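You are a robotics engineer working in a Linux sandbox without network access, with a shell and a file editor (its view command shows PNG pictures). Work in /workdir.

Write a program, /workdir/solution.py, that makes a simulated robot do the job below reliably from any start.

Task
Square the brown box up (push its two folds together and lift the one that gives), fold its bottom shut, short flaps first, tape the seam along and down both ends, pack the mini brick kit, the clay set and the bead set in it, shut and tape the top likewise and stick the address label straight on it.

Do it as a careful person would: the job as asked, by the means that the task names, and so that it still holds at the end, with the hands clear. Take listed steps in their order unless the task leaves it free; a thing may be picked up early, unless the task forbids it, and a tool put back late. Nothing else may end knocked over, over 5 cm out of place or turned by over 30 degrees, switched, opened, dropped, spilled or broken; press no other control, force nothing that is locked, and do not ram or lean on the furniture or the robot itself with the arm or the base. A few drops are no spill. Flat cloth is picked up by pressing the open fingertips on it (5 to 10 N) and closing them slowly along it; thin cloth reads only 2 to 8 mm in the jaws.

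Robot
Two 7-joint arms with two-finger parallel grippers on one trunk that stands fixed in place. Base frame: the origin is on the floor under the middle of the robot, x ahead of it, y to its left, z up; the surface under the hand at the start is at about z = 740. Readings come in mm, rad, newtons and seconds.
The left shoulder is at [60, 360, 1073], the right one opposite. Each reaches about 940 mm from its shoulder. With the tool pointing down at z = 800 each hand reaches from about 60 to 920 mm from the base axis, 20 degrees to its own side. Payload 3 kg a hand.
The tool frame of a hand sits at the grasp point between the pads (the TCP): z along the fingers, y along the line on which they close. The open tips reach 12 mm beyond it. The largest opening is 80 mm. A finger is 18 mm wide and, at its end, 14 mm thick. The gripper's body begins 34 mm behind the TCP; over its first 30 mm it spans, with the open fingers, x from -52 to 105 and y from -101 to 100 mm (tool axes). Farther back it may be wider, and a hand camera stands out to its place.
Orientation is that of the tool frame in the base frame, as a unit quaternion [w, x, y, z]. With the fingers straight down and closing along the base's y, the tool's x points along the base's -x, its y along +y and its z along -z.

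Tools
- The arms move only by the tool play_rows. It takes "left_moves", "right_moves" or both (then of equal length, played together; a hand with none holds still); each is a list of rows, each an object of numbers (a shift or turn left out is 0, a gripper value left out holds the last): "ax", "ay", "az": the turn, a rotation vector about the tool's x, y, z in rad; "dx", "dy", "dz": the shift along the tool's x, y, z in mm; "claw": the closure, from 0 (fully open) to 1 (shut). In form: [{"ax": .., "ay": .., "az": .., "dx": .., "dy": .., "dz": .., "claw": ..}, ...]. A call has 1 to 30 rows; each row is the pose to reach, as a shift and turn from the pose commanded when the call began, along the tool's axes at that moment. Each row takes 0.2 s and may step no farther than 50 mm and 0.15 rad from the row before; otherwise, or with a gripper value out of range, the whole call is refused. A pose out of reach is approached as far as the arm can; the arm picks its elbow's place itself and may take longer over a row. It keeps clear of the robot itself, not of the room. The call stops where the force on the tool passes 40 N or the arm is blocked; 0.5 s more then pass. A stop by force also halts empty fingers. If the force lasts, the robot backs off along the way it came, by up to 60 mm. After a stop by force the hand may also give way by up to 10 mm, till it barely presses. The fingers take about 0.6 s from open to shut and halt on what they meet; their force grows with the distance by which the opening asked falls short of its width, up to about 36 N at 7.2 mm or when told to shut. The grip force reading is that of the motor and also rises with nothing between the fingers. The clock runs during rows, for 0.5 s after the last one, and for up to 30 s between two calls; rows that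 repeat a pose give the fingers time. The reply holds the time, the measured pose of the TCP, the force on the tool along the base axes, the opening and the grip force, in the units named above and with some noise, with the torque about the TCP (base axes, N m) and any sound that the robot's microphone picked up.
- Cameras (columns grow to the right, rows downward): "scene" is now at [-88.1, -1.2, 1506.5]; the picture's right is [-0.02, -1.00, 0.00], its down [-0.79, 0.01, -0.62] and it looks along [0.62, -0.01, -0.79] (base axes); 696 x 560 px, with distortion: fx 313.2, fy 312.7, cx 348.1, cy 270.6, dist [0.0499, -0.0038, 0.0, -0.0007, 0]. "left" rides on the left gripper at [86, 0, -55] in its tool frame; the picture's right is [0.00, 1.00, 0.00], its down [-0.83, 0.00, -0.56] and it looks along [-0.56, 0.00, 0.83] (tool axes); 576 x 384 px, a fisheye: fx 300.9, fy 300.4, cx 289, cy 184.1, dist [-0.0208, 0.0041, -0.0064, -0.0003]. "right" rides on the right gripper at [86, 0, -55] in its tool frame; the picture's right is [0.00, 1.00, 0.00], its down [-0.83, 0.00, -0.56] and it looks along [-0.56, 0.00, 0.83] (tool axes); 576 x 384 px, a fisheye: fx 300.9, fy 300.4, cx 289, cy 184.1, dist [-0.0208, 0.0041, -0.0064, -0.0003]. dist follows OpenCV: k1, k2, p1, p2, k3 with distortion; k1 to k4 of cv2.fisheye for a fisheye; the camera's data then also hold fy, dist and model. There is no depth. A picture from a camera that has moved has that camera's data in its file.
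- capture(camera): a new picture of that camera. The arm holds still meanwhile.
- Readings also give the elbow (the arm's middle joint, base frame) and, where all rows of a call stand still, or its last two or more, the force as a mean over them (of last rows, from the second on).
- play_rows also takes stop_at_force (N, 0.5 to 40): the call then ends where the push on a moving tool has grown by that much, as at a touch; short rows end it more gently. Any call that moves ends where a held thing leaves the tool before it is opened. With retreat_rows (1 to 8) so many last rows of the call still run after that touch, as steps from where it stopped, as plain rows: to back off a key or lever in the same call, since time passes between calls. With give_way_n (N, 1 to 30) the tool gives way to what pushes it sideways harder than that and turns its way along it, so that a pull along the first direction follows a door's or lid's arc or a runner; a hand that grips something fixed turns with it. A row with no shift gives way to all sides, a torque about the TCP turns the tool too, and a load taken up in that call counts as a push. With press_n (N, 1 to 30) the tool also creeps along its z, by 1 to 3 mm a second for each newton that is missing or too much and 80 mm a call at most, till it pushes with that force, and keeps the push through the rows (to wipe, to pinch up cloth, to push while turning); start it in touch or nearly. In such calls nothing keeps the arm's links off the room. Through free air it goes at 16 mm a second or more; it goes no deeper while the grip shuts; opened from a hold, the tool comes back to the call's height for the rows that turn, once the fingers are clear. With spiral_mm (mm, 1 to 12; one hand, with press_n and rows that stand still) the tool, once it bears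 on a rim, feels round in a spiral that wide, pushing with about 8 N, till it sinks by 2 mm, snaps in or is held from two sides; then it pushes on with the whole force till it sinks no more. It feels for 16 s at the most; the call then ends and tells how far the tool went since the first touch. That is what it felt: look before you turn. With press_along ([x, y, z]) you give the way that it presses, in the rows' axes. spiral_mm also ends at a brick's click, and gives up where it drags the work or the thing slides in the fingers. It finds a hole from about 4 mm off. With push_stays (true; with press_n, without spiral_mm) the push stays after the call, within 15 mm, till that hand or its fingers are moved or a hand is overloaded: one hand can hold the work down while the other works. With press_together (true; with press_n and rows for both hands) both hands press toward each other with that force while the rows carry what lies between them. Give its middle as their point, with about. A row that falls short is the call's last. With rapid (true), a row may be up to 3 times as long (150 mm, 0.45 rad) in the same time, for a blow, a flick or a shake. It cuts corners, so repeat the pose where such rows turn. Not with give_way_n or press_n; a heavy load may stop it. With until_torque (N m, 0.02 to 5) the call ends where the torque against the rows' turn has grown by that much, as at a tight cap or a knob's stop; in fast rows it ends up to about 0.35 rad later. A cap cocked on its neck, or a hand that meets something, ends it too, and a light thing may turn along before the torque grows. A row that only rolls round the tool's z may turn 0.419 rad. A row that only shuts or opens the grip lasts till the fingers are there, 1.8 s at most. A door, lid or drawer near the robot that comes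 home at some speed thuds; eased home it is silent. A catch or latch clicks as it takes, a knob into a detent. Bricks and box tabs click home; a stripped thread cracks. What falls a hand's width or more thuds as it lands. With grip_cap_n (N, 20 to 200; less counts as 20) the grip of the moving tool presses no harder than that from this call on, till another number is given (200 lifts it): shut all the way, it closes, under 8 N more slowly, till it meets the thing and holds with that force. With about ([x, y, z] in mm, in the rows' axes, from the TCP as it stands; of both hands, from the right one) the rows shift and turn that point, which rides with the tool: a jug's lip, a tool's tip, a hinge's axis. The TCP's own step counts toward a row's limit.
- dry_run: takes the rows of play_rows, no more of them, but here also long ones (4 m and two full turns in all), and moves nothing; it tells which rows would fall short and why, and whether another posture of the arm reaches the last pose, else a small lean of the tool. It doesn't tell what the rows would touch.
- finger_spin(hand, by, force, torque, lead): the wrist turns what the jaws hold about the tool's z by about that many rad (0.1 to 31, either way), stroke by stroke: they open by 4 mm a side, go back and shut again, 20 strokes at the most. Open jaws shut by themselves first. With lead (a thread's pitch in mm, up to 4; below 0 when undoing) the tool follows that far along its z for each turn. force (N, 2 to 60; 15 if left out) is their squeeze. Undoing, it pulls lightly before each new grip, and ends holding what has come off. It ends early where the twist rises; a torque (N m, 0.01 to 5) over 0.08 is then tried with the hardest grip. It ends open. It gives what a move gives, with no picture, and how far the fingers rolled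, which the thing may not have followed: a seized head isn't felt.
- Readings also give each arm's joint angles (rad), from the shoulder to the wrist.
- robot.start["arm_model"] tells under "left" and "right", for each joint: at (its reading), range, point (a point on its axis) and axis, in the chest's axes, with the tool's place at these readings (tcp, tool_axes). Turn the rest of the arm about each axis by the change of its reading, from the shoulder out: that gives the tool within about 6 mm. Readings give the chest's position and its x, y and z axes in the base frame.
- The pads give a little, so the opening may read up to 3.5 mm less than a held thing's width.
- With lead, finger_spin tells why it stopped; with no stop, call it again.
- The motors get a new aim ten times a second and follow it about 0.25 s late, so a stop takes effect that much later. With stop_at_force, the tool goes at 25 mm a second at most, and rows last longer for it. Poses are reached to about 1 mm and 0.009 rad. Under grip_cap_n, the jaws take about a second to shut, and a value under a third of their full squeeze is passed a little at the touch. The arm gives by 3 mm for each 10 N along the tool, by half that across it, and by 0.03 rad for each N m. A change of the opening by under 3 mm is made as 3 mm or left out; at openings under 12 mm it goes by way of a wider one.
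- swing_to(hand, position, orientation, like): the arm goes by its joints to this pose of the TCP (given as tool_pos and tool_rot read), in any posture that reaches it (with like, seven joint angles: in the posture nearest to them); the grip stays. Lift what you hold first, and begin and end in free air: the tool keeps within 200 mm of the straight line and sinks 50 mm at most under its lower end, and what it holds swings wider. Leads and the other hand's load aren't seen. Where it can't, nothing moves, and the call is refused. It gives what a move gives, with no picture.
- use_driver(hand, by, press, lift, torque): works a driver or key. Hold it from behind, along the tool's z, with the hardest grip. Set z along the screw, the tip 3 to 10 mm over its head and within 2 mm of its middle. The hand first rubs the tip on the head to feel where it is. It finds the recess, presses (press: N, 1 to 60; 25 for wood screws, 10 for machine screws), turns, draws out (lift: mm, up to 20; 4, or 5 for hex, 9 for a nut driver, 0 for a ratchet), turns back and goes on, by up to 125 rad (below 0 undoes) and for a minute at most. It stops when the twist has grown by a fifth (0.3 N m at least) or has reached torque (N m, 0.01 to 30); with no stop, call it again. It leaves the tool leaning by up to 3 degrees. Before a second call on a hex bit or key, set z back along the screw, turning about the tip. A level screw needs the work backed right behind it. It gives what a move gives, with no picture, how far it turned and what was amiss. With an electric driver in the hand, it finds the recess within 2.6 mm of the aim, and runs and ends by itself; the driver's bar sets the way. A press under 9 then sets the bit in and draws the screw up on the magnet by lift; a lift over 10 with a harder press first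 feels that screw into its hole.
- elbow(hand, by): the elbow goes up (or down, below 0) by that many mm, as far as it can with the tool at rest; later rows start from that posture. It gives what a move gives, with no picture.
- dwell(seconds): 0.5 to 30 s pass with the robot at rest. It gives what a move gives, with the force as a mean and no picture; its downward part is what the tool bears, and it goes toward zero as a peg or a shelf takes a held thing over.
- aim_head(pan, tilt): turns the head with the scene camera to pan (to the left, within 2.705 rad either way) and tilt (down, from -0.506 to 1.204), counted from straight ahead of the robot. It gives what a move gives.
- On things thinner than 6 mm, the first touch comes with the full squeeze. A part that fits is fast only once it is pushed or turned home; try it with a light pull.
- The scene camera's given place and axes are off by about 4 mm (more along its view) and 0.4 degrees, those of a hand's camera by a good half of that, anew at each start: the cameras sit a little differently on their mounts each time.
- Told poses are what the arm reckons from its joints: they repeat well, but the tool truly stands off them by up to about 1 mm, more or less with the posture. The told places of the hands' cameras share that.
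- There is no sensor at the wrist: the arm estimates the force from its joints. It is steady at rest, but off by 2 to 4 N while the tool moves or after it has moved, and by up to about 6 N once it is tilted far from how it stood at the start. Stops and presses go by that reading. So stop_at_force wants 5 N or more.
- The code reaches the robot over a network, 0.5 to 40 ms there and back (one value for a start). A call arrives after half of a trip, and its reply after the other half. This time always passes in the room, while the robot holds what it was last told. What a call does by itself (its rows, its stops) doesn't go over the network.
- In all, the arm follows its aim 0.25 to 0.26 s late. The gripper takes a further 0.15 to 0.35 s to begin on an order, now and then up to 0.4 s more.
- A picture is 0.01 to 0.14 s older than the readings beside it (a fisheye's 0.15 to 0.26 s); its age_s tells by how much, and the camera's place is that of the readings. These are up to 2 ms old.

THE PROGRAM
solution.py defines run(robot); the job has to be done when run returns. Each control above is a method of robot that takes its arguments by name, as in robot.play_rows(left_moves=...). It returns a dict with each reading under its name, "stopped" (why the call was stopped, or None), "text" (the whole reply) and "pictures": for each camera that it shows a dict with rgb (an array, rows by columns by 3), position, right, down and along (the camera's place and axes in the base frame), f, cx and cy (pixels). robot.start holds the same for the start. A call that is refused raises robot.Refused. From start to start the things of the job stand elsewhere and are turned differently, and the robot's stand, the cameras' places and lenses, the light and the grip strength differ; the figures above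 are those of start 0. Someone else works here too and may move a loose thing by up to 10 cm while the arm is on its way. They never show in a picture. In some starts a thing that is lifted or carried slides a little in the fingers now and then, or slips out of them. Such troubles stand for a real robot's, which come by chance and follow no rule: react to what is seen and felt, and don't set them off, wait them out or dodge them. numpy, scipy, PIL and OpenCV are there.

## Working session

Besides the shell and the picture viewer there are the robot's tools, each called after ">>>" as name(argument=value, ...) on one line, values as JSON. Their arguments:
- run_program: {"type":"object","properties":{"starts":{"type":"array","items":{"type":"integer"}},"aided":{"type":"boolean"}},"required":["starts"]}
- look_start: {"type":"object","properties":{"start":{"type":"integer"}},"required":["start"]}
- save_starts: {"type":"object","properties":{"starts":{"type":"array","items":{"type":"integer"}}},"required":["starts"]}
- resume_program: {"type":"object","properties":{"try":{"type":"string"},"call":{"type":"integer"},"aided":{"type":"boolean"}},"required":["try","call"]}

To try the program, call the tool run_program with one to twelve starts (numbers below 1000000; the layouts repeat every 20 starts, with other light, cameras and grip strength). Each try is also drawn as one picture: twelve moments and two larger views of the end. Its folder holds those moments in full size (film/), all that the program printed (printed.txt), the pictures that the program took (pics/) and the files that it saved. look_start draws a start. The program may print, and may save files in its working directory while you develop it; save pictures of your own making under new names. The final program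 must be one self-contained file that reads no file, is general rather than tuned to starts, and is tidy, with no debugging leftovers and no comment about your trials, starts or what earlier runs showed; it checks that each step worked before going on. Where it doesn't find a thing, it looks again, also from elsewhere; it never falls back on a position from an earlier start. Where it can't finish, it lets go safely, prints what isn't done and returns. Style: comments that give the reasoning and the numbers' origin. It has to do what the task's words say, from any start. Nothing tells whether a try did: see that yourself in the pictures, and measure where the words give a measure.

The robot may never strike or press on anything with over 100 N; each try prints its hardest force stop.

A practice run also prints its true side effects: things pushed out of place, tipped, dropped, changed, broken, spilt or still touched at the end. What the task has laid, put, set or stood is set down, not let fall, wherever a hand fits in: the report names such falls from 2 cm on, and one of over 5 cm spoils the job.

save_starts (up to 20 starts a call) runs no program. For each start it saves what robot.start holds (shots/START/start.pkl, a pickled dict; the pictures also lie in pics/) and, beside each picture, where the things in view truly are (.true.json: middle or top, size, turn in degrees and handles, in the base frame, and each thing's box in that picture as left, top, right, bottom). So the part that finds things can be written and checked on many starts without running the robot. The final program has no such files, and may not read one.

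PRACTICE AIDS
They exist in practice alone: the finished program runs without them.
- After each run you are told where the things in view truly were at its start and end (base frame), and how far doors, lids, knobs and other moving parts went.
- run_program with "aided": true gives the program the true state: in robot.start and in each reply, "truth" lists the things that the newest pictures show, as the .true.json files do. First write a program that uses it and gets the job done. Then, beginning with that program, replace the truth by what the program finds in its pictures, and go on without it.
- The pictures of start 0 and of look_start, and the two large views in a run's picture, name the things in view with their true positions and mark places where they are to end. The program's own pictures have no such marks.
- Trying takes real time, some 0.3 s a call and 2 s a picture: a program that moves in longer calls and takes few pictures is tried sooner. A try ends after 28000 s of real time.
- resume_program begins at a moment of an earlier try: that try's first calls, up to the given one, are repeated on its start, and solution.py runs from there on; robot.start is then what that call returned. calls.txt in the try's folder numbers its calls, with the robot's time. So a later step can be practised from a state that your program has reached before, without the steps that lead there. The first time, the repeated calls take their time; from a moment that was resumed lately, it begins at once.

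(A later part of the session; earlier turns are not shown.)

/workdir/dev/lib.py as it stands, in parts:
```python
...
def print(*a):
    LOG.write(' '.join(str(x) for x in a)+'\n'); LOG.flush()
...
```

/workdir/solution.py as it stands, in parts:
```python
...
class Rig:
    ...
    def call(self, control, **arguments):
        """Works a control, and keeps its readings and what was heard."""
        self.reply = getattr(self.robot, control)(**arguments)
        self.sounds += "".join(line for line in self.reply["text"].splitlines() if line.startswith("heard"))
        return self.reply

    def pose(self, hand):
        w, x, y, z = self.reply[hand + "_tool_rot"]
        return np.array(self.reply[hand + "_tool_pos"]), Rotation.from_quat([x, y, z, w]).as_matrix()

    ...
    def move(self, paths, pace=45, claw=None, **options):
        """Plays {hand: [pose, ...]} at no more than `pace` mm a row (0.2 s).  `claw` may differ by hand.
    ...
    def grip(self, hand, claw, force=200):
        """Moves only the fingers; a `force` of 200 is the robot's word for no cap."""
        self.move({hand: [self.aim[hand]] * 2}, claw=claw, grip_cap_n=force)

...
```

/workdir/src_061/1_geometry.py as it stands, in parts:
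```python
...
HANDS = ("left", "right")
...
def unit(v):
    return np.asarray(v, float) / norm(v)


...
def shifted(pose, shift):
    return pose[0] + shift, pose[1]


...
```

View /tmp/m.png

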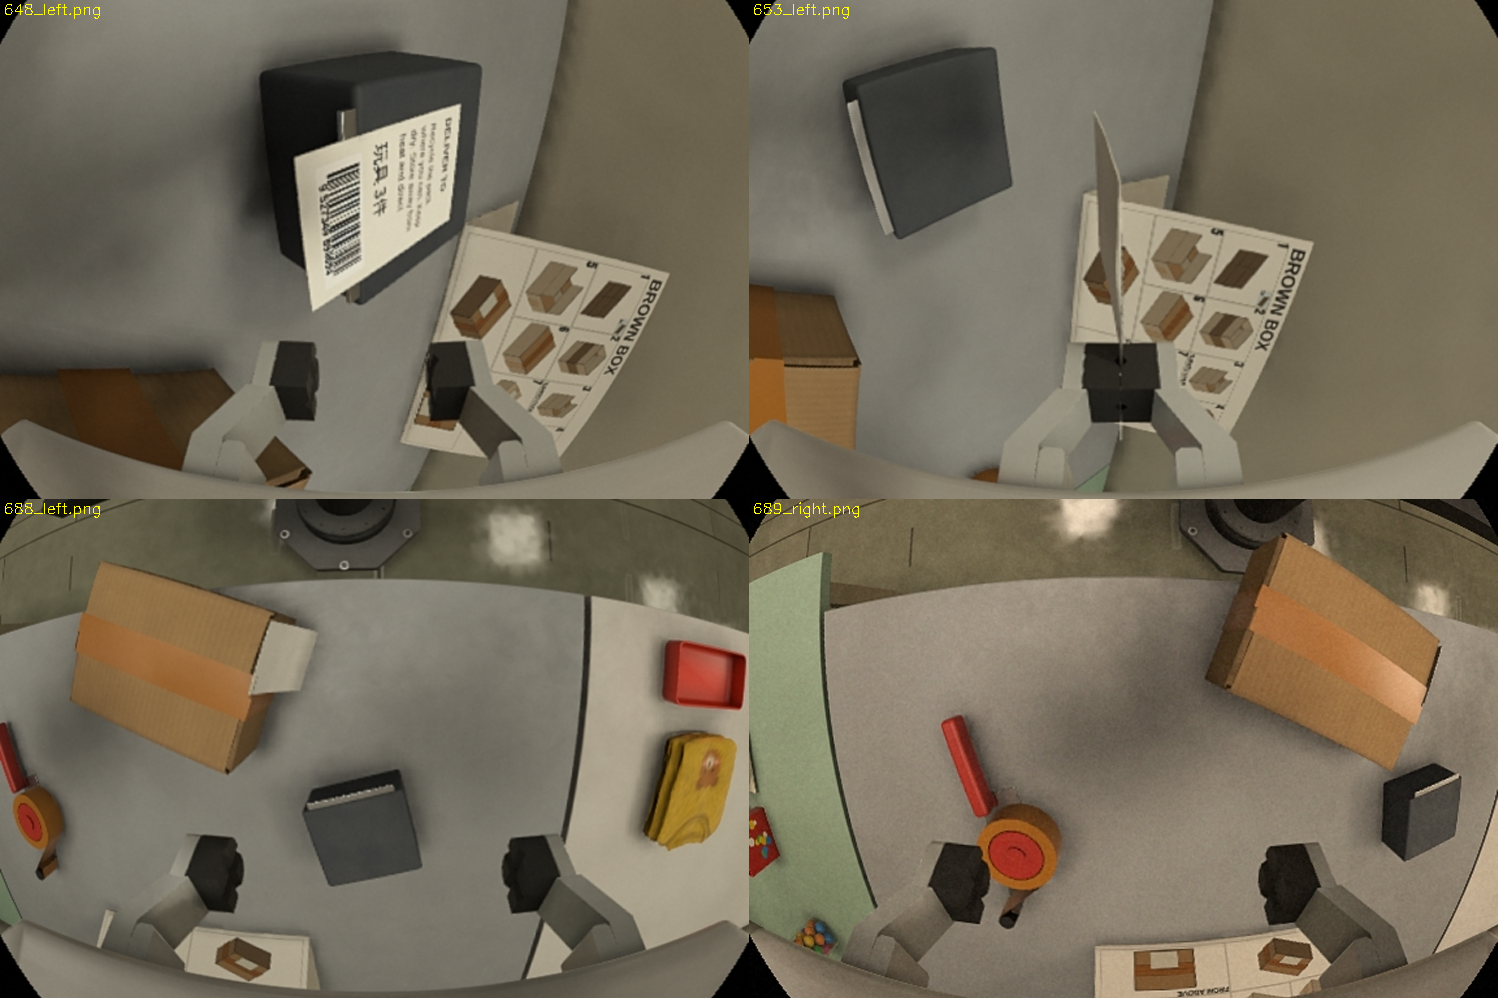

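```bash
cd /workdir; cat src/6_rig.py; cat dev/build.py
```

```text
# ---------------------------------------------------------------------------------- the robot
class Stopped(Trouble):
    """The robot ended a move early."""


class Rig:
    """The robot, commanded in poses of the base frame."""

    TRAVEL = 1130  # hands cross the table and change posture this high, 110 mm over the standing box

    def __init__(self, robot):
        self.robot, self.reply = robot, robot.start
        self.arms = {hand: Arm(robot.start, hand) for hand in HANDS}
        self.aim = {hand: self.pose(hand) for hand in HANDS}
        self.first = {hand: self.joints(hand)[0] for hand in HANDS}
        self.casts = {}   # each camera's picture of the table's grey
        self.shifts = {}  # corrections to the cameras' told places
        self.sounds = ""

    def call(self, control, **arguments):
        """Works a control, and keeps its readings and what was heard."""
        self.reply = getattr(self.robot, control)(**arguments)
        self.sounds += "".join(line for line in self.reply["text"].splitlines() if line.startswith("heard"))
        return self.reply

    def pose(self, hand):
        w, x, y, z = self.reply[hand + "_tool_rot"]
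        return np.array(self.reply[hand + "_tool_pos"]), Rotation.from_quat([x, y, z, w]).as_matrix()

    def joints(self, hand):
        return np.array([self.reply[hand + "_joint angles"]])

    def force(self, hand):
        return np.array(self.reply[hand + "_ft_force"])

    def torque(self, hand):
        return np.array(self.reply[hand + "_wrist_torque"])

    def opening(self, hand):
        return self.reply[hand + "_grip_width"]

    def rows(self, hand, poses, claw=None):
        """Poses as the robot takes them: shifts and turns from the hand's aim."""
        origin, axes = self.aim[hand]
        return [dict(zip(("dx", "dy", "dz", "ax", "ay", "az", "claw"),
                         map(float, [*axes.T @ (p - origin), *rotvec(axes.T @ R), *[claw] * (claw is not None)])))
                for p, R in poses]

    def move(self, paths, pace=45, claw=None, **options):
        """Plays {hand: [pose, ...]} at no more than `pace` mm a row (0.2 s).  `claw` may differ by hand.

        The robot takes 30 rows a call, of up to 50 mm and 0.15 rad.  After a stop it aims at where it is.
        """
        claws = claw if isinstance(claw, dict) else dict.fromkeys(HANDS, claw)
        steps = subdivide({hand: [self.aim[hand], *path] for hand, path in paths.items()}, pace, 0.14)
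        for first in range(1, max(map(len, steps.values())), 30):
            batch = {hand: poses[first:first + 30] for hand, poses in steps.items()}
            reply = self.call("play_rows", **{hand + "_moves": self.rows(hand, poses, claws[hand])
                                              for hand, poses in batch.items()}, **options)
            self.aim.update({hand: poses[-1] for hand, poses in batch.items()})
            if reply["stopped"] or "out of reach" in reply["text"]:
                self.aim.update({hand: self.pose(hand) for hand in (HANDS if reply["stopped"] else batch)})
                raise Stopped(reply["stopped"] or "a pose was out of reach")

    def go(self, poses, pace=45, claw=None):
        self.move({hand: [pose] for hand, pose in poses.items()}, pace, claw)

    def grip(self, hand, claw, force=200):
        """Moves only the fingers; a `force` of 200 is the robot's word for no cap."""
        self.move({hand: [self.aim[hand]] * 2}, claw=claw, grip_cap_n=force)

    def feel(self, poses, push, goal, depths):
        """Goes to poses(depth), depth by depth, till push() has grown by `goal`.  Gives that depth, or None."""
        before = push()
        for depth in depths:
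            self.go(poses(depth))
            if push() - before >= goal:
                return depth
        return None

    # ------------------------------------------------------------------------------ postures
    def overhead(self, hand, pose, height=TRAVEL):
        """A pose raised to the travelling height, and drawn in where the arm could not reach it there."""
        position, R = raised(pose, height)
        reach = position - R[:, 2] * 250 - self.arms[hand].points[1]  # from shoulder to wrist, 740 mm at the most
        spare = math.sqrt(max(720 ** 2 - reach[2] ** 2, 0)) / norm(reach[:2])
        return position + vec(*reach[:2], 0) * min(spare - 1, 0), R

    def scores(self, paths, entering, staying):
        """The ease of playing paths side by side, for each left posture with each right one; and those postures.

        A hand that is `entering` comes to its path from above, as it stands (None) or after a swing.  One
        that is `staying` goes on from where it is.  Any other is free to choose its posture later.
        """
        steps = subdivide({hand: [self.aim[hand] if hand in staying else self.overhead(hand, path[0]), *path]
                           for hand, path in paths.items()}, 40, 0.14)
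        lead = subdivide({hand: [self.aim[hand], steps[hand][0]] for hand in entering}, 40, 0.14)
        count, waiting = max(map(len, steps.values())), max(map(len, lead.values()), default=0)
        eases, postures, hopeful, balls = {}, {}, {}, {}
        for hand, arm in self.arms.items():
            now = self.joints(hand)
            ease, starts, trail = vec(0.5), [None], np.tile(now, (count, 1, 1))
            if hand in staying:
                ease, trail = arm.follow(now, steps[hand])
                ease = vec(0.5) if entering else ease  # it has no choice, so it is only in the other's way
            elif hand in entering:
                lead_ease, way = arm.follow(now, lead[hand])
                starts = np.vstack([way[-1], arm.postures(steps[hand][0])])
                ease, trail = arm.follow(starts, steps[hand])
                ease[0] = min(ease[0], lead_ease[0])
                # A swing takes time and is less foreseeable, so it has to be clearly better.
                ease[1:] -= np.clip(ease[1:], 0, 0.5) * (0.4 + 0.03 * np.abs(starts[1:] - now).sum(1))
                starts = [None, *starts[1:]]
            elif hand in paths:
                starts = np.vstack([now, arm.postures(steps[hand][0])])
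                ease, trail = arm.follow(starts, steps[hand])
            if isinstance(paths, Laden):
                ease = np.minimum(ease, np.maximum(arm.elbow_room(trail[::2]), 0.01))
            if isinstance(paths, Among) and hand in paths:
                ease = np.minimum(ease, np.maximum(arm.wrist_room(trail, paths.obstacles), -0.1))
            trail = np.concatenate([np.tile(now, (waiting, len(ease), 1)), trail])
            if hand in entering:
                trail[:waiting, 0] = way[:, 0]
            hopeful[hand] = ease > min(ease.max(), 0) - 0.05
            centres, radii = arm.balls(trail[::2, hopeful[hand]].reshape(-1, 7))
            eases[hand], postures[hand] = ease, starts
            balls[hand] = centres.reshape(-1, hopeful[hand].sum(), len(radii), 3), radii
        score = np.minimum.outer(eases["left"], eases["right"])
        if entering or staying or len(paths) == 2:
            room = np.full(score.shape, -9.0)  # the robot stops by itself where these balls come within 30 mm
            room[np.ix_(hopeful["left"], hopeful["right"])] = (gaps(balls["left"], balls["right"]) - 30) / 100
            score = np.minimum(score, room)
        return score + 1e-3 * np.add.outer(eases["left"], eases["right"]), postures

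    def choices(self, paths, entering=(), staying=()):
        """Ways to play paths, the best first: (ease, {hand: posture to swing to beforehand, or None}).

        `paths` may be a list of such, which the left hand plays from one posture while the right one changes its own.
        """
        first, *others = paths if isinstance(paths, list) else [paths]
        score, postures = self.scores(first, entering, staying)
        for other in others:
            score = np.minimum(score, self.scores(other, entering, staying)[0].max(1, keepdims=True))
        order = np.dstack(np.unravel_index(np.argsort(-score, axis=None), score.shape))[0]
        return [(score[i, j], {"left": postures["left"][i], "right": postures["right"][j]}) for i, j in order]

    def swing(self, hand, pose, posture):
        x, y, z, w = map(float, Rotation.from_matrix(pose[1]).as_quat())
        reply = self.call("swing_to", hand=hand, position=pose[0].tolist(), orientation=[w, x, y, z],
                          like=posture.tolist())
        self.aim[hand] = self.pose(hand) if reply["stopped"] else pose
        if reply["stopped"]:
            raise Stopped(reply["stopped"])

    def jams(self, paths):
        """The hands whose arms the robot itself foresees getting stuck on these paths; the model here can miss that.

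        A dry run takes 30 rows, so the steps are as short as that allows.
        """
        for shift, swing in ((45, 0.15), (70, 0.22), (100, 0.3), (180, 0.6), (400, 1.2)):
            steps = subdivide({hand: [self.aim[hand], *path] for hand, path in paths.items()}, shift, swing)
            if max(map(len, steps.values())) <= 31:
                break
        moves = {hand + "_moves": self.rows(hand, poses[1:31]) for hand, poses in steps.items()}
        text = self.robot.dry_run(**moves)["text"]
        if len(paths) == 2 and "meet the other arm" in text:
            return HANDS
        return [hand for hand in paths if re.search(hand + r" hand would fall short[^\n]*at its end", text)]

    def enter(self, paths, claw=None, hands=HANDS, staying=()):
        """Brings the hands over the starts of their paths, in postures from which these can be played.

        The robot may refuse a swing or foresee a jam; then the next best postures are taken.
        """
        ahead = paths[0] if isinstance(paths, list) else paths
        above = {hand: self.overhead(hand, ahead[hand][0]) for hand in hands if hand in ahead}
        self.rise(above)
        refused, jamming = [], []

        def untried(postures):
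            """No swing that was refused, and not the same postures as when the arms would have jammed."""
            def alike(hand, q):
                return np.abs((self.joints(hand) if postures[hand] is None else postures[hand]) - q).max() < 0.3

            return not (any(postures[hand] is not None and alike(hand, q) for hand, q in refused)
                        or any(all(alike(hand, q) for hand, q in stuck.items()) for stuck in jamming))

        for attempt in range(9):
            options = (option for option in self.choices(paths, above, staying) if untried(option[1]))
            ease, postures = next(options, (-1, {}))
            try:
                if attempt == 0 and ease < 0 or attempt == 4:
                    self.untangle(above)
                    refused = []
                elif ease > -0.15:
                    swings = [hand for hand in above if postures[hand] is not None]
                    if len(swings) < len(above):
                        self.go({hand: pose for hand, pose in above.items() if hand not in swings}, claw=claw)
                    for hand in swings:
                        refused.append((hand, postures[hand]))
                        self.swing(hand, above[hand], postures[hand])
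                        refused.pop()
                    if swings and claw is not None:
                        self.go(above, claw=claw)
                    jammed = self.jams({hand: ahead[hand] for hand in (*above, *staying)})
                    stuck = {hand: self.joints(hand) for hand in jammed if hand in above}
                    if not stuck or len(jamming) > 2:
                        return
                    jamming.append(stuck)
            except (Stopped, self.robot.Refused):
                continue
        if not jamming:
            raise Trouble("the arms find no posture for the next step")

    def ways_up(self, hand):
        """Other ways up than the straight one: out from the shoulder, for an arm that is folded tight, and tipping."""
        low, (position, R) = raised(self.aim[hand], 950), self.overhead(hand, self.aim[hand], 1040)
        out = unit((position - self.arms[hand].points[1]) * (1, 1, 0))
        tips = [np.eye(3)] + [turn(heading(yaw), 30) for yaw in range(0, 360, 60)]
        return [[shifted(low, out * far / 2), (position + out * far, tip @ R)] for tip in tips for far in (0, 80, 160)]

    def rise(self, hands):
        """Lifts the hands to the travelling height; less where the arms would jam, but clear of the standing box.

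        Up to z = 950, over all else, they go straight up.
        """
        if all(self.aim[hand][0][2] > self.TRAVEL - 1 for hand in hands):
            return
        for height in (self.TRAVEL, 1080, 1040, 1000):
            paths = {hand: [raised(self.aim[hand], 950), self.overhead(hand, self.aim[hand], height)] for hand in hands}
            if self.choices(paths, staying=hands)[0][0] > 0:
                break
        with contextlib.suppress(Stopped):
            self.move(paths)
        for hand in hands:
            if self.aim[hand][0][2] < 980:
                ways = self.ways_up(hand)
                self.move({hand: next((way for way in ways if not self.jams({hand: way})), ways[0])})

    def untangle(self, hands):
        """Takes the hands out to their own sides, with the elbows up as the robot started.

        The robot refuses a swing for which it finds no way; from another place it mostly finds one.
        """
        self.rise(hands)
        for hand in hands:
            side = vec(470, SIDES[hand] * 330 - 100, self.TRAVEL)
            for via in (side, side + (90, 0, 60), side + (0, SIDES[hand] * 150, 120), None):
                try:
                    self.swing(hand, (side, lean(X)), self.first[hand])
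                    break
                except (Stopped, self.robot.Refused):
                    if via is not None:
                        with contextlib.suppress(Stopped):
                            self.go({hand: (via, self.aim[hand][1])})

    # ------------------------------------------------------------------------------ cameras
    def look(self, *cameras):
        """New views.  The robot's own parts are masked out of them."""
        views = []
        for camera in cameras:
            picture = self.robot.capture(camera=camera)["pictures"][camera]
            balls = [(vec(60, y, 780), 110) for y in (360, -360)]  # the arms' feet
            for hand, arm in self.arms.items():
                if hand != camera:
                    centres, radii = arm.balls(self.joints(hand))
                    balls += zip(centres[0], radii + 14)
                (tcp, R), half = self.pose(hand), self.opening(hand) / 2
                balls += [(tcp + R @ (0, side * (half + y), z), radius) for side in (1, -1)
                          for y, z, radius in ((7, 4, 17), (13, -12, 19), (17, -27, 21))]
                balls += [(tcp + R @ (0, y, -63), 40) for y in range(-90, 91, 20)]
            views.append(View(picture, balls, self.casts.get(camera), self.shifts.get(camera, 0.0)))
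            self.casts.setdefault(camera, views[-1].grey)
        return views


"""build.py [stop=K] [from=runs/NNN_startN:K] [extra=file] [final]"""
import sys,glob,pickle,base64,os
a=dict((x.split('=')+[''])[:2] for x in sys.argv[1:])
s='\n\n'.join(open(f).read().rstrip('\n')+'\n' for f in sorted(glob.glob('/workdir/src/[1-9]_*.py')))
if 'final' not in a:
    res=None
    if 'from' in a:
        d,k=a['from'].split(':'); d=d if d.startswith('runs') else 'runs/'+d
        m=pickle.load(open(f'/workdir/{d}/marks.pkl','rb'))[int(k)]; m=pickle.dumps({**pickle.loads(m),**({'k':int(a['k'])} if 'k' in a else {})}); res=base64.b64encode(m).decode(); print('resume',d,'call',pickle.loads(m)['n'])
    s+=open('/workdir/dev/harness.py').read()+f"RESUME={res!r}\nSTOP={a.get('stop',99)}\nRETRY={a.get('retry',1)}\n"
    if 'extra' in a: s+=open(a['extra']).read()
compile(s,'solution.py','exec'); open('/workdir/solution.py','w').write(s); os.system('date +%T')
```

```bash
cd /workdir; cat src/1_geometry.py | sed -n 1,127p | grep -n "^def \|^[A-Z_, ]* =" ; cat > dev/probe104.py <<'E'


class Mini(Rig):
    def __init__(self, robot):
        self.robot, self.reply = robot, robot.start
        self.aim = {hand: self.pose(hand) for hand in HANDS}
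        self.sounds = ""

TRACK = ((-20, 140), (-20, 100), (-18, 90), (-6, 82), (6, 70), (16, 56), (24, 42), (30, 27),
        (38, 23), (48, 22), (65, 24), (75, 60))

def snap(rig, tag):
    for cam in ("left", "right", "scene"):
        r = rig.robot.capture(camera=cam)
        from PIL import Image
        Image.fromarray(r["pictures"][cam]["rgb"]).save(f"p_{tag}_{cam}.png")
        if cam == "left":
            print(tag, r["clock"], r["left_tool_pos"], r["left_grip_width"], [(t["name"], t.get("middle") or t.get("top"), t.get("turn")) for t in r.get("truth", []) if "label" in t["name"]])

def run(robot):
    rig = Mini(robot)
    p, R = rig.pose("left")
    back = -unit(R[:, 2] * (1, 1, 0))
    way = [(p + back * (a - 30) + Z * (u - 27), R) for a, u in TRACK]
    snap(rig, "a")
    rig.call("dwell", seconds=1)
    rig.grip("left", 0.9)
    snap(rig, "b")
    for i, w in enumerate(way[8:]):
        rig.move({"left": [w]}, 5)
        snap(rig, f"c{i}")
    rig.move({"left": [shifted(way[-1], Z * 100)]}, 30)
    snap(rig, "d")
E
cat src/[1-6]_*.py dev/probe104.py > solution.py; python -c "compile(open('solution.py').read(),'s','exec')"; ls shots/0/pics | head -3; head -c 700 shots/0/pics/000_left.true.json
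```

```text
24:X, Y, Z = np.eye(3)
25:HANDS = ("left", "right")
26:TABLE = 740.0  # its stated height; contacts that need it to the millimetre are felt for
34:def vec(*parts):
38:def norm(v):
42:def unit(v):
46:def cosd(angle):
50:def sind(angle):
54:def wrap(angle, period=360):
58:def apart(place, other):
63:def heading(yaw):
67:def turn(axis, angle):
71:def rotvec(R):
75:def lean(toward, angle=0.0):
82:def put(point, R, spot):
87:def blend(a, b, share):
92:def subdivide(paths, shift, swing):
103:def raised(pose, height):
107:def shifted(pose, shift):
111:def brick(xs, ys, zs):
116:def drum(x, y, radius, zs):
122:def placed(parts, place):
124:    R = turn(Z, place[2])
000_left.json
000_left.png
000_left.true.json
{"time_s": 0.0, "things": [{"name": "brown box", "centre": [470.0, -155.0, 742.0], "size": [240.0, 101.0, 4.0], "yaw": -90.0, "tilt": 0, "foot_top_z": [740.0, 743.0], "box": [115, -65, 176, 40]}, {"name": "mini brick kit", "centre": [347.0, 144.0, 760.0], "size": [170.0, 56.0, 40.0], "yaw": 100.0, "tilt": 0, "foot_top_z": [740.0, 780.0], "box": [214, -141, 455, -73]}, {"name": "brown box inside", "top": [425.0, -155.0, 828.0], "size": [228.0, 158.0], "yaw": -90.0}, {"name": "clay set", "centre": [611.0, 2.0, 760.0], "size": [150.0, 52.0, 40.0], "yaw": -175.0, "tilt": 0, "foot_top_z": [740.0, 780.0], "box": [132, 34, 232, 184]}, {"name": "bead set", "centre": [677.0, -171.0, 757.0], "size": [
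```

```bash
cd /workdir; sed -i 's/t.get("middle") or t.get("top"), t.get("turn")/t.get("centre"), t.get("size"), t.get("yaw"), t.get("tilt")/' dev/probe104.py; cat src/[1-6]_*.py dev/probe104.py > solution.py
```

```text
(no output)
```

>>> resume_program(try="runs/061_start104", call=618, aided=true)

```text
start 104: the program crashed; ended at 745 s after 1 calls; force stops 0; side effects: order label is still touched; picture: runs/062_start104/film.png
truly, at the start (base frame, mm): brown box middle [492.0, -159.0, 742.0], turned -87.0 degrees; mini brick kit middle [485.0, 158.0, 760.0], turned -93.0 degrees; brown box inside top [447.0, -162.0, 828.0], turned -87.0 degrees; clay set middle [589.0, 257.0, 760.0], turned 79.0 degrees; bead set middle [775.0, -167.0, 757.0], turned -148.0 degrees; address label middle [647.0, 69.0, 815.0], turned -76.0 degrees; brown box back top flap middle [594.0, -325.0, 752.0], turned to 0.0 degrees (shut 90.0, open 0.0); brown box back wall middle [500.0, -329.0, 752.0], turned to 178.0 degrees (shut 90.0, open 0.0); brown box back bottom flap middle [407.0, -334.0, 752.0], turned to 0.0 degrees (shut 90.0, open 0.0); brown box front top flap middle [586.0, -155.0, 742.0], turned to 0.0 degrees (shut 90.0, open 0.0); red tape gun middle [679.0, -551.0, 769.0], turned 14.0 degrees; brown box left top flap middle [580.0, -120.0, 749.0], turned to 0.0 degrees (shut 90.0, open 0.0); label feeder middle [672.0, 76.0, 777.0], turned -76.0 degrees; brown box left wall middle [490.0, -124.0, 749.0], turned to 2.0 degrees (shut 90.0, open 0.0); brown box front bottom flap middle [398.0, -164.0, 742.0], turned to 0.0 degrees (shut 90.0, open 0.0); brown box left bottom flap middle [400.0, -129.0, 749.0], turned to 0.0 degrees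 (shut 90.0, open 0.0)
truly, at the end (base frame, mm): brown box middle [540.0, -179.0, 792.0], turned -112.0 degrees; address label middle [416.0, -144.0, 865.0], turned 159.0 degrees; brown box back top flap middle [417.0, -134.0, 843.0], turned to 90.2 degrees (shut 90.0, open 0.0); brown box left top flap middle [489.0, -76.0, 839.0], turned to 90.0 degrees (shut 90.0, open 0.0); brown box front top flap middle [500.0, -163.0, 843.0], turned to 90.2 degrees (shut 90.0, open 0.0); brown box back wall middle [377.0, -118.0, 792.0], turned to 91.4 degrees (shut 90.0, open 0.0); brown box right top flap middle [428.0, -221.0, 839.0], turned to 90.0 degrees (shut 90.0, open 0.0); brown box left wall middle [504.0, -35.0, 792.0], turned to 88.6 degrees (shut 90.0, open 0.0); brown box right wall middle [413.0, -261.0, 792.0], turned to 88.6 degrees (shut 90.0, open 0.0); label feeder middle [672.0, 76.0, 777.0], turned -76.0 degrees; red tape gun middle [679.0, -548.0, 769.0], turned 15.0 degrees
truly, parts that move: brown box back top flap turns from 90 (shut) to 0 (open) degrees: 0 at the start, -83 to 90.3 on the way, 90.2 at the end; brown box back wall turns from 90 (shut) to 0 (open) degrees: 178 at the start, 45.1 to 178 on the way, 91.4 at the end; brown box back bottom flap turns from 90 (shut) to 0 (open) degrees: 0 at the start, 0 to 90.5 on the way, 90 at the end; brown box front top flap turns from 90 (shut) to 0 (open) degrees: 0 at the start, -81.2 to 90.5 on the way, 90.2 at the end; brown box left top flap turns from 90 (shut) to 0 (open) degrees: 0 at the start, 0 to 121.1 on the way, 90 at the end; brown box left wall turns from 90 (shut) to 0 (open) degrees: 2 at the start, 2 to 134.9 on the way, 88.6 at the end; brown box front bottom flap turns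 from 90 (shut) to 0 (open) degrees: 0 at the start, 0 to 90.4 on the way, 90 at the end; brown box left bottom flap turns from 90 (shut) to 0 (open) degrees: 0 at the start, 0 to 165.2 on the way, 89.7 at the end
Traceback (most recent call last):
  File "solution.py", line 1427, in run
    snap(rig, "a")
    ~~~~^^^^^^^^^^
  File "solution.py", line 1420, in snap
    print(tag, r["clock"], r["left_tool_pos"], r["left_grip_width"], [(t["name"], t.get("centre"), t.get("size"), t.get("yaw"), t.get("tilt")) for t in r.get("truth", []) if "label" in t["name"]])
               ~^^^^^^^^^
KeyError: 'clock'
```

```bash
cd /workdir; sed -i 's/print(tag, r\["clock"\], r\["left_tool_pos"\], r\["left_grip_width"\], /print(tag, rig.reply["clock"], rig.reply["left_tool_pos"], rig.reply["left_grip_width"], rig.reply["left_ft_force"], /' dev/probe104.py; cat src/[1-6]_*.py dev/probe104.py > solution.py
```

```text
(no output)
```

>>> resume_program(try="runs/061_start104", call=618, aided=true)

```text
start 104: the program ran to its end; ended at 757 s after 28 calls; force stops 0; side effects: none; picture: runs/063_start104/film.png
truly, at the start (base frame, mm): brown box middle [492.0, -159.0, 742.0], turned -87.0 degrees; mini brick kit middle [485.0, 158.0, 760.0], turned -93.0 degrees; brown box inside top [447.0, -162.0, 828.0], turned -87.0 degrees; clay set middle [589.0, 257.0, 760.0], turned 79.0 degrees; bead set middle [775.0, -167.0, 757.0], turned -148.0 degrees; address label middle [647.0, 69.0, 815.0], turned -76.0 degrees; brown box back top flap middle [594.0, -325.0, 752.0], turned to 0.0 degrees (shut 90.0, open 0.0); brown box back wall middle [500.0, -329.0, 752.0], turned to 178.0 degrees (shut 90.0, open 0.0); brown box back bottom flap middle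 [407.0, -334.0, 752.0], turned to 0.0 degrees (shut 90.0, open 0.0); brown box front top flap middle [586.0, -155.0, 742.0], turned to 0.0 degrees (shut 90.0, open 0.0); red tape gun middle [679.0, -551.0, 769.0], turned 14.0 degrees; brown box left top flap middle [580.0, -120.0, 749.0], turned to 0.0 degrees (shut 90.0, open 0.0); label feeder middle [672.0, 76.0, 777.0], turned -76.0 degrees; brown box left wall middle [490.0, -124.0, 749.0], turned to 2.0 degrees (shut 90.0, open 0.0); brown box front bottom flap middle [398.0, -164.0, 742.0], turned to 0.0 degrees (shut 90.0, open 0.0); brown box left bottom flap middle [400.0, -129.0, 749.0], turned to 0.0 degrees (shut 90.0, open 0.0)
truly, at the end (base frame, mm): brown box middle [540.0, -177.0, 792.0], turned -112.0 degrees; address label middle [419.0, -134.0, 845.0], turned 158.0 degrees; brown box left top flap middle [489.0, -74.0, 839.0], turned to 89.9 degrees (shut 90.0, open 0.0); brown box back top flap middle [418.0, -132.0, 843.0], turned to 90.2 degrees (shut 90.0, open 0.0); brown box front top flap middle [500.0, -161.0, 843.0], turned to 90.2 degrees (shut 90.0, open 0.0); brown box left wall middle [505.0, -33.0, 792.0], turned to 88.6 degrees (shut 90.0, open 0.0); brown box right top flap middle [428.0, -219.0, 839.0], turned to 89.9 degrees (shut 90.0, open 0.0); brown box back wall middle [378.0, -115.0, 792.0], turned to 91.4 degrees (shut 90.0, open 0.0); brown box right wall middle [413.0, -259.0, 792.0], turned to 88.6 degrees (shut 90.0, open 0.0); label feeder middle [672.0, 76.0, 777.0], turned -76.0 degrees; red tape gun middle [679.0, -548.0, 769.0], turned 15.0 degrees
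truly, parts that move: brown box back top flap turns from 90 (shut) to 0 (open) degrees: 0 at the start, 0 to 90.2 on the way, 90.2 at the end; brown box back wall turns from 90 (shut) to 0 (open) degrees: 178 at the start, 91.4 to 178 on the way, 91.4 at the end; brown box back bottom flap turns from 90 (shut) to 0 (open) degrees: 0 at the start, 0 to 0 on the way, 0 at the end; brown box front top flap turns from 90 (shut) to 0 (open) degrees: 0 at the start, 0 to 90.2 on the way, 90.2 at the end; brown box left top flap turns from 90 (shut) to 0 (open) degrees: 0 at the start, 0 to 90 on the way, 89.9 at the end; brown box left wall turns from 90 (shut) to 0 (open) degrees: 2 at the start, 2 to 88.6 on the way, 88.6 at the end; brown box front bottom flap turns from 90 (shut) to 0 (open) degrees: 0 at the start, 0 to 0 on the way, 0 at the end; brown box left bottom flap turns from 90 (shut) to 0 (open) degrees: 0 at the start, 0 to 0 on the way, 0 at the end
a 744.7 [430.0, -99.3, 882.5] 0.4 [0.0, -0.6, -1.1] [('address label', [416.0, -144.0, 865.0], [76.0, 114.0, 0.0], 159.0, 13), ('label feeder', [672.0, 76.0, 777.0], [120.0, 118.0, 75.0], -76.0, 0)]
b 748.0 [430.0, -99.3, 882.7] 8.7 [0.2, -0.4, -1.2] [('address label', [417.0, -141.0, 864.0], [76.0, 114.0, 0.0], 158.0, 11), ('label feeder', [672.0, 76.0, 777.0], [120.0, 118.0, 75.0], -76.0, 0)]
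c0 749.3 [433.2, -92.4, 878.1] 8.7 [-0.2, -2.0, -1.9] [('address label', [418.0, -137.0, 861.0], [76.0, 114.0, 0.0], 158.0, 18), ('label feeder', [672.0, 76.0, 777.0], [120.0, 118.0, 75.0], -76.0, 0)]
c1 750.9 [436.8, -83.0, 876.9] 8.7 [0.2, -1.8, -1.5] [('address label', [419.0, -136.0, 857.0], [76.0, 114.0, 0.0], 158.0, 12), ('label feeder', [672.0, 76.0, 777.0], [120.0, 118.0, 75.0], -76.0, 0)]
c2 752.7 [443.4, -67.0, 879.5] 8.7 [-0.4, -2.1, -2.3] [('address label', [419.0, -134.0, 845.0], [76.0, 114.0, 0.0], 158.0, 0), ('label feeder', [672.0, 76.0, 777.0], [120.0, 118.0, 75.0], -76.0, 0)]
c3 755.3 [446.7, -57.6, 915.2] 8.7 [-0.7, -1.0, -0.7] [('address label', [419.0, -134.0, 845.0], [76.0, 114.0, 0.0], 158.0, 0), ('label feeder', [672.0, 76.0, 777.0], [120.0, 118.0, 75.0], -76.0, 0)]
d 757.0 [445.7, -57.8, 1015.3] 8.7 [-0.2, -0.9, -1.2] [('address label', [419.0, -134.0, 845.0], [76.0, 114.0, 0.0], 158.0, 0), ('label feeder', [672.0, 76.0, 777.0], [120.0, 118.0, 75.0], -76.0, 0)]
```

```bash
cd /workdir; R=runs/063_start104; ls $R; python - <<'E'
from PIL import Image
import numpy as np
R='/workdir/runs/063_start104/'
tags=['a','b','c0','c1','c2','c3']
ims=[Image.open(R+f'p_{t}_left.png') for t in tags]
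W=Image.new('RGB',(576*3,384*2))
for i,im in enumerate(ims): W.paste(im,(576*(i%3),384*(i//3)))
W.save('/tmp/m.png')
ims=[Image.open(R+f'p_{t}_right.png') for t in tags]
W=Image.new('RGB',(576*3,384*2))
for i,im in enumerate(ims): W.paste(im,(576*(i%3),384*(i//3)))
W.save('/tmp/m2.png')
E
```

```text
calls.txt
film
film.png
p_a_left.png
p_a_right.png
p_a_scene.png
p_b_left.png
p_b_right.png
p_b_scene.png
p_c0_left.png
p_c0_right.png
p_c0_scene.png
p_c1_left.png
p_c1_right.png
p_c1_scene.png
p_c2_left.png
p_c2_right.png
p_c2_scene.png
p_c3_left.png
p_c3_right.png
p_c3_scene.png
p_d_left.png
p_d_right.png
p_d_scene.png
pics
printed.txt
solution.py
```

View /tmp/m.png

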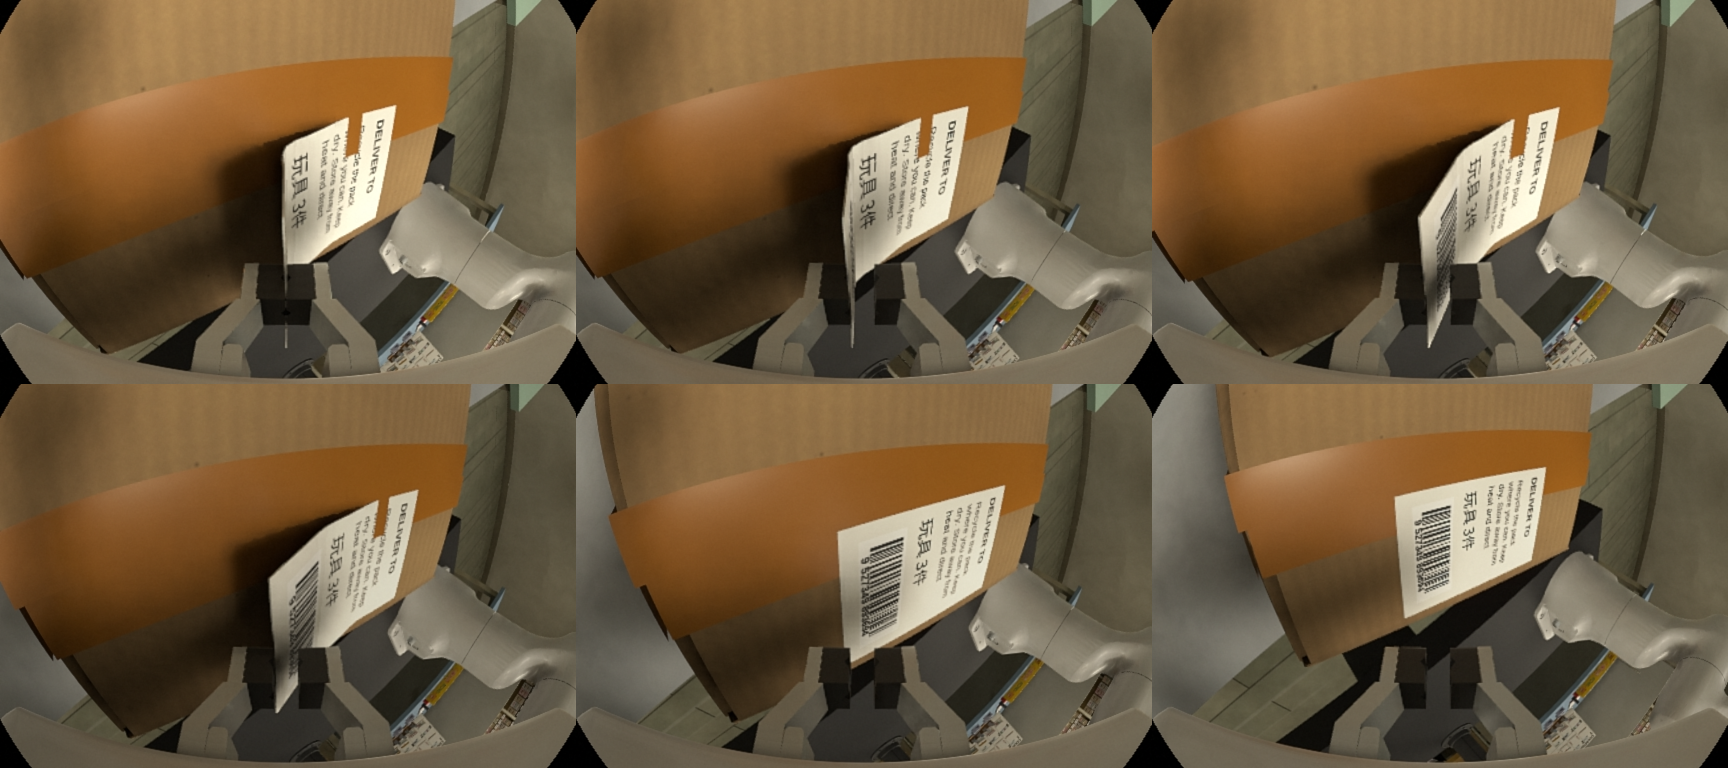

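```bash
cd /workdir; python - <<'E'
s=open('dev/probe104.py').read()
s=s[:s.index("def run(robot)")]+'''def run(robot):
    rig = Mini(robot)
    p, R = rig.pose("left")
    back = -unit(R[:, 2] * (1, 1, 0))
    way = [(p + back * (a - 30) + Z * (u - 27), R) for a, u in TRACK]
    rig.call("dwell", seconds=1)
    rig.grip("left", 0.9)
    rig.move({"left": way[8:]}, 5)
    snap(rig, "c")
    rig.move({"left": [shifted(way[-1], Z * 100)]}, 30)
    snap(rig, "d")
'''
open('dev/probe104b.py','w').write(s)
E
cat src/[1-6]_*.py dev/probe104b.py > solution.py
```

```text
(no output)
```

>>> resume_program(try="runs/061_start104", call=618, aided=true)

```text
start 104: the program ran to its end; ended at 753 s after 10 calls; force stops 0; side effects: none; picture: runs/064_start104/film.png
truly, at the start (base frame, mm): brown box middle [492.0, -159.0, 742.0], turned -87.0 degrees; mini brick kit middle [485.0, 158.0, 760.0], turned -93.0 degrees; brown box inside top [447.0, -162.0, 828.0], turned -87.0 degrees; clay set middle [589.0, 257.0, 760.0], turned 79.0 degrees; bead set middle [775.0, -167.0, 757.0], turned -148.0 degrees; address label middle [647.0, 69.0, 815.0], turned -76.0 degrees; brown box back top flap middle [594.0, -325.0, 752.0], turned to 0.0 degrees (shut 90.0, open 0.0); brown box back wall middle [500.0, -329.0, 752.0], turned to 178.0 degrees (shut 90.0, open 0.0); brown box back bottom flap middle [407.0, -334.0, 752.0], turned to 0.0 degrees (shut 90.0, open 0.0); brown box front top flap middle [586.0, -155.0, 742.0], turned to 0.0 degrees (shut 90.0, open 0.0); red tape gun middle [679.0, -551.0, 769.0], turned 14.0 degrees; brown box left top flap middle [580.0, -120.0, 749.0], turned to 0.0 degrees (shut 90.0, open 0.0); label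 feeder middle [672.0, 76.0, 777.0], turned -76.0 degrees; brown box left wall middle [490.0, -124.0, 749.0], turned to 2.0 degrees (shut 90.0, open 0.0); brown box front bottom flap middle [398.0, -164.0, 742.0], turned to 0.0 degrees (shut 90.0, open 0.0); brown box left bottom flap middle [400.0, -129.0, 749.0], turned to 0.0 degrees (shut 90.0, open 0.0)
truly, at the end (base frame, mm): brown box middle [540.0, -178.0, 792.0], turned -112.0 degrees; address label middle [419.0, -134.0, 845.0], turned 158.0 degrees; brown box left top flap middle [490.0, -74.0, 839.0], turned to 89.9 degrees (shut 90.0, open 0.0); brown box back top flap middle [418.0, -132.0, 843.0], turned to 90.2 degrees (shut 90.0, open 0.0); brown box front top flap middle [500.0, -162.0, 843.0], turned to 90.2 degrees (shut 90.0, open 0.0); brown box left wall middle [505.0, -34.0, 792.0], turned to 88.6 degrees (shut 90.0, open 0.0); brown box right top flap middle [428.0, -219.0, 839.0], turned to 89.9 degrees (shut 90.0, open 0.0); brown box back wall middle [378.0, -115.0, 792.0], turned to 91.4 degrees (shut 90.0, open 0.0); brown box right wall middle [412.0, -259.0, 792.0], turned to 88.6 degrees (shut 90.0, open 0.0); label feeder middle [672.0, 76.0, 777.0], turned -76.0 degrees; red tape gun middle [679.0, -548.0, 769.0], turned 15.0 degrees
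truly, parts that move: brown box back top flap turns from 90 (shut) to 0 (open) degrees: 0 at the start, 0 to 90.2 on the way, 90.2 at the end; brown box back wall turns from 90 (shut) to 0 (open) degrees: 178 at the start, 91.4 to 178 on the way, 91.4 at the end; brown box back bottom flap turns from 90 (shut) to 0 (open) degrees: 0 at the start, 0 to 0 on the way, 0 at the end; brown box front top flap turns from 90 (shut) to 0 (open) degrees: 0 at the start, 0 to 90.2 on the way, 90.2 at the end; brown box left top flap turns from 90 (shut) to 0 (open) degrees: 0 at the start, 0 to 90 on the way, 89.9 at the end; brown box left wall turns from 90 (shut) to 0 (open) degrees: 2 at the start, 2 to 88.6 on the way, 88.6 at the end; brown box front bottom flap turns from 90 (shut) to 0 (open) degrees: 0 at the start, 0 to 0 on the way, 0 at the end; brown box left bottom flap turns from 90 (shut) to 0 (open) degrees: 0 at the start, 0 to 0 on the way, 0 at the end
c 751.2 [446.6, -57.7, 914.9] 8.7 [0.5, -0.1, -1.8] [('address label', [419.0, -134.0, 845.0], [76.0, 114.0, 0.0], 158.0, 0), ('label feeder', [672.0, 76.0, 777.0], [120.0, 118.0, 75.0], -76.0, 0)]
d 753.0 [445.5, -58.1, 1015.5] 8.7 [-0.7, -0.1, -1.2] [('address label', [419.0, -134.0, 845.0], [76.0, 114.0, 0.0], 158.0, 0), ('label feeder', [672.0, 76.0, 777.0], [120.0, 118.0, 75.0], -76.0, 0)]
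```

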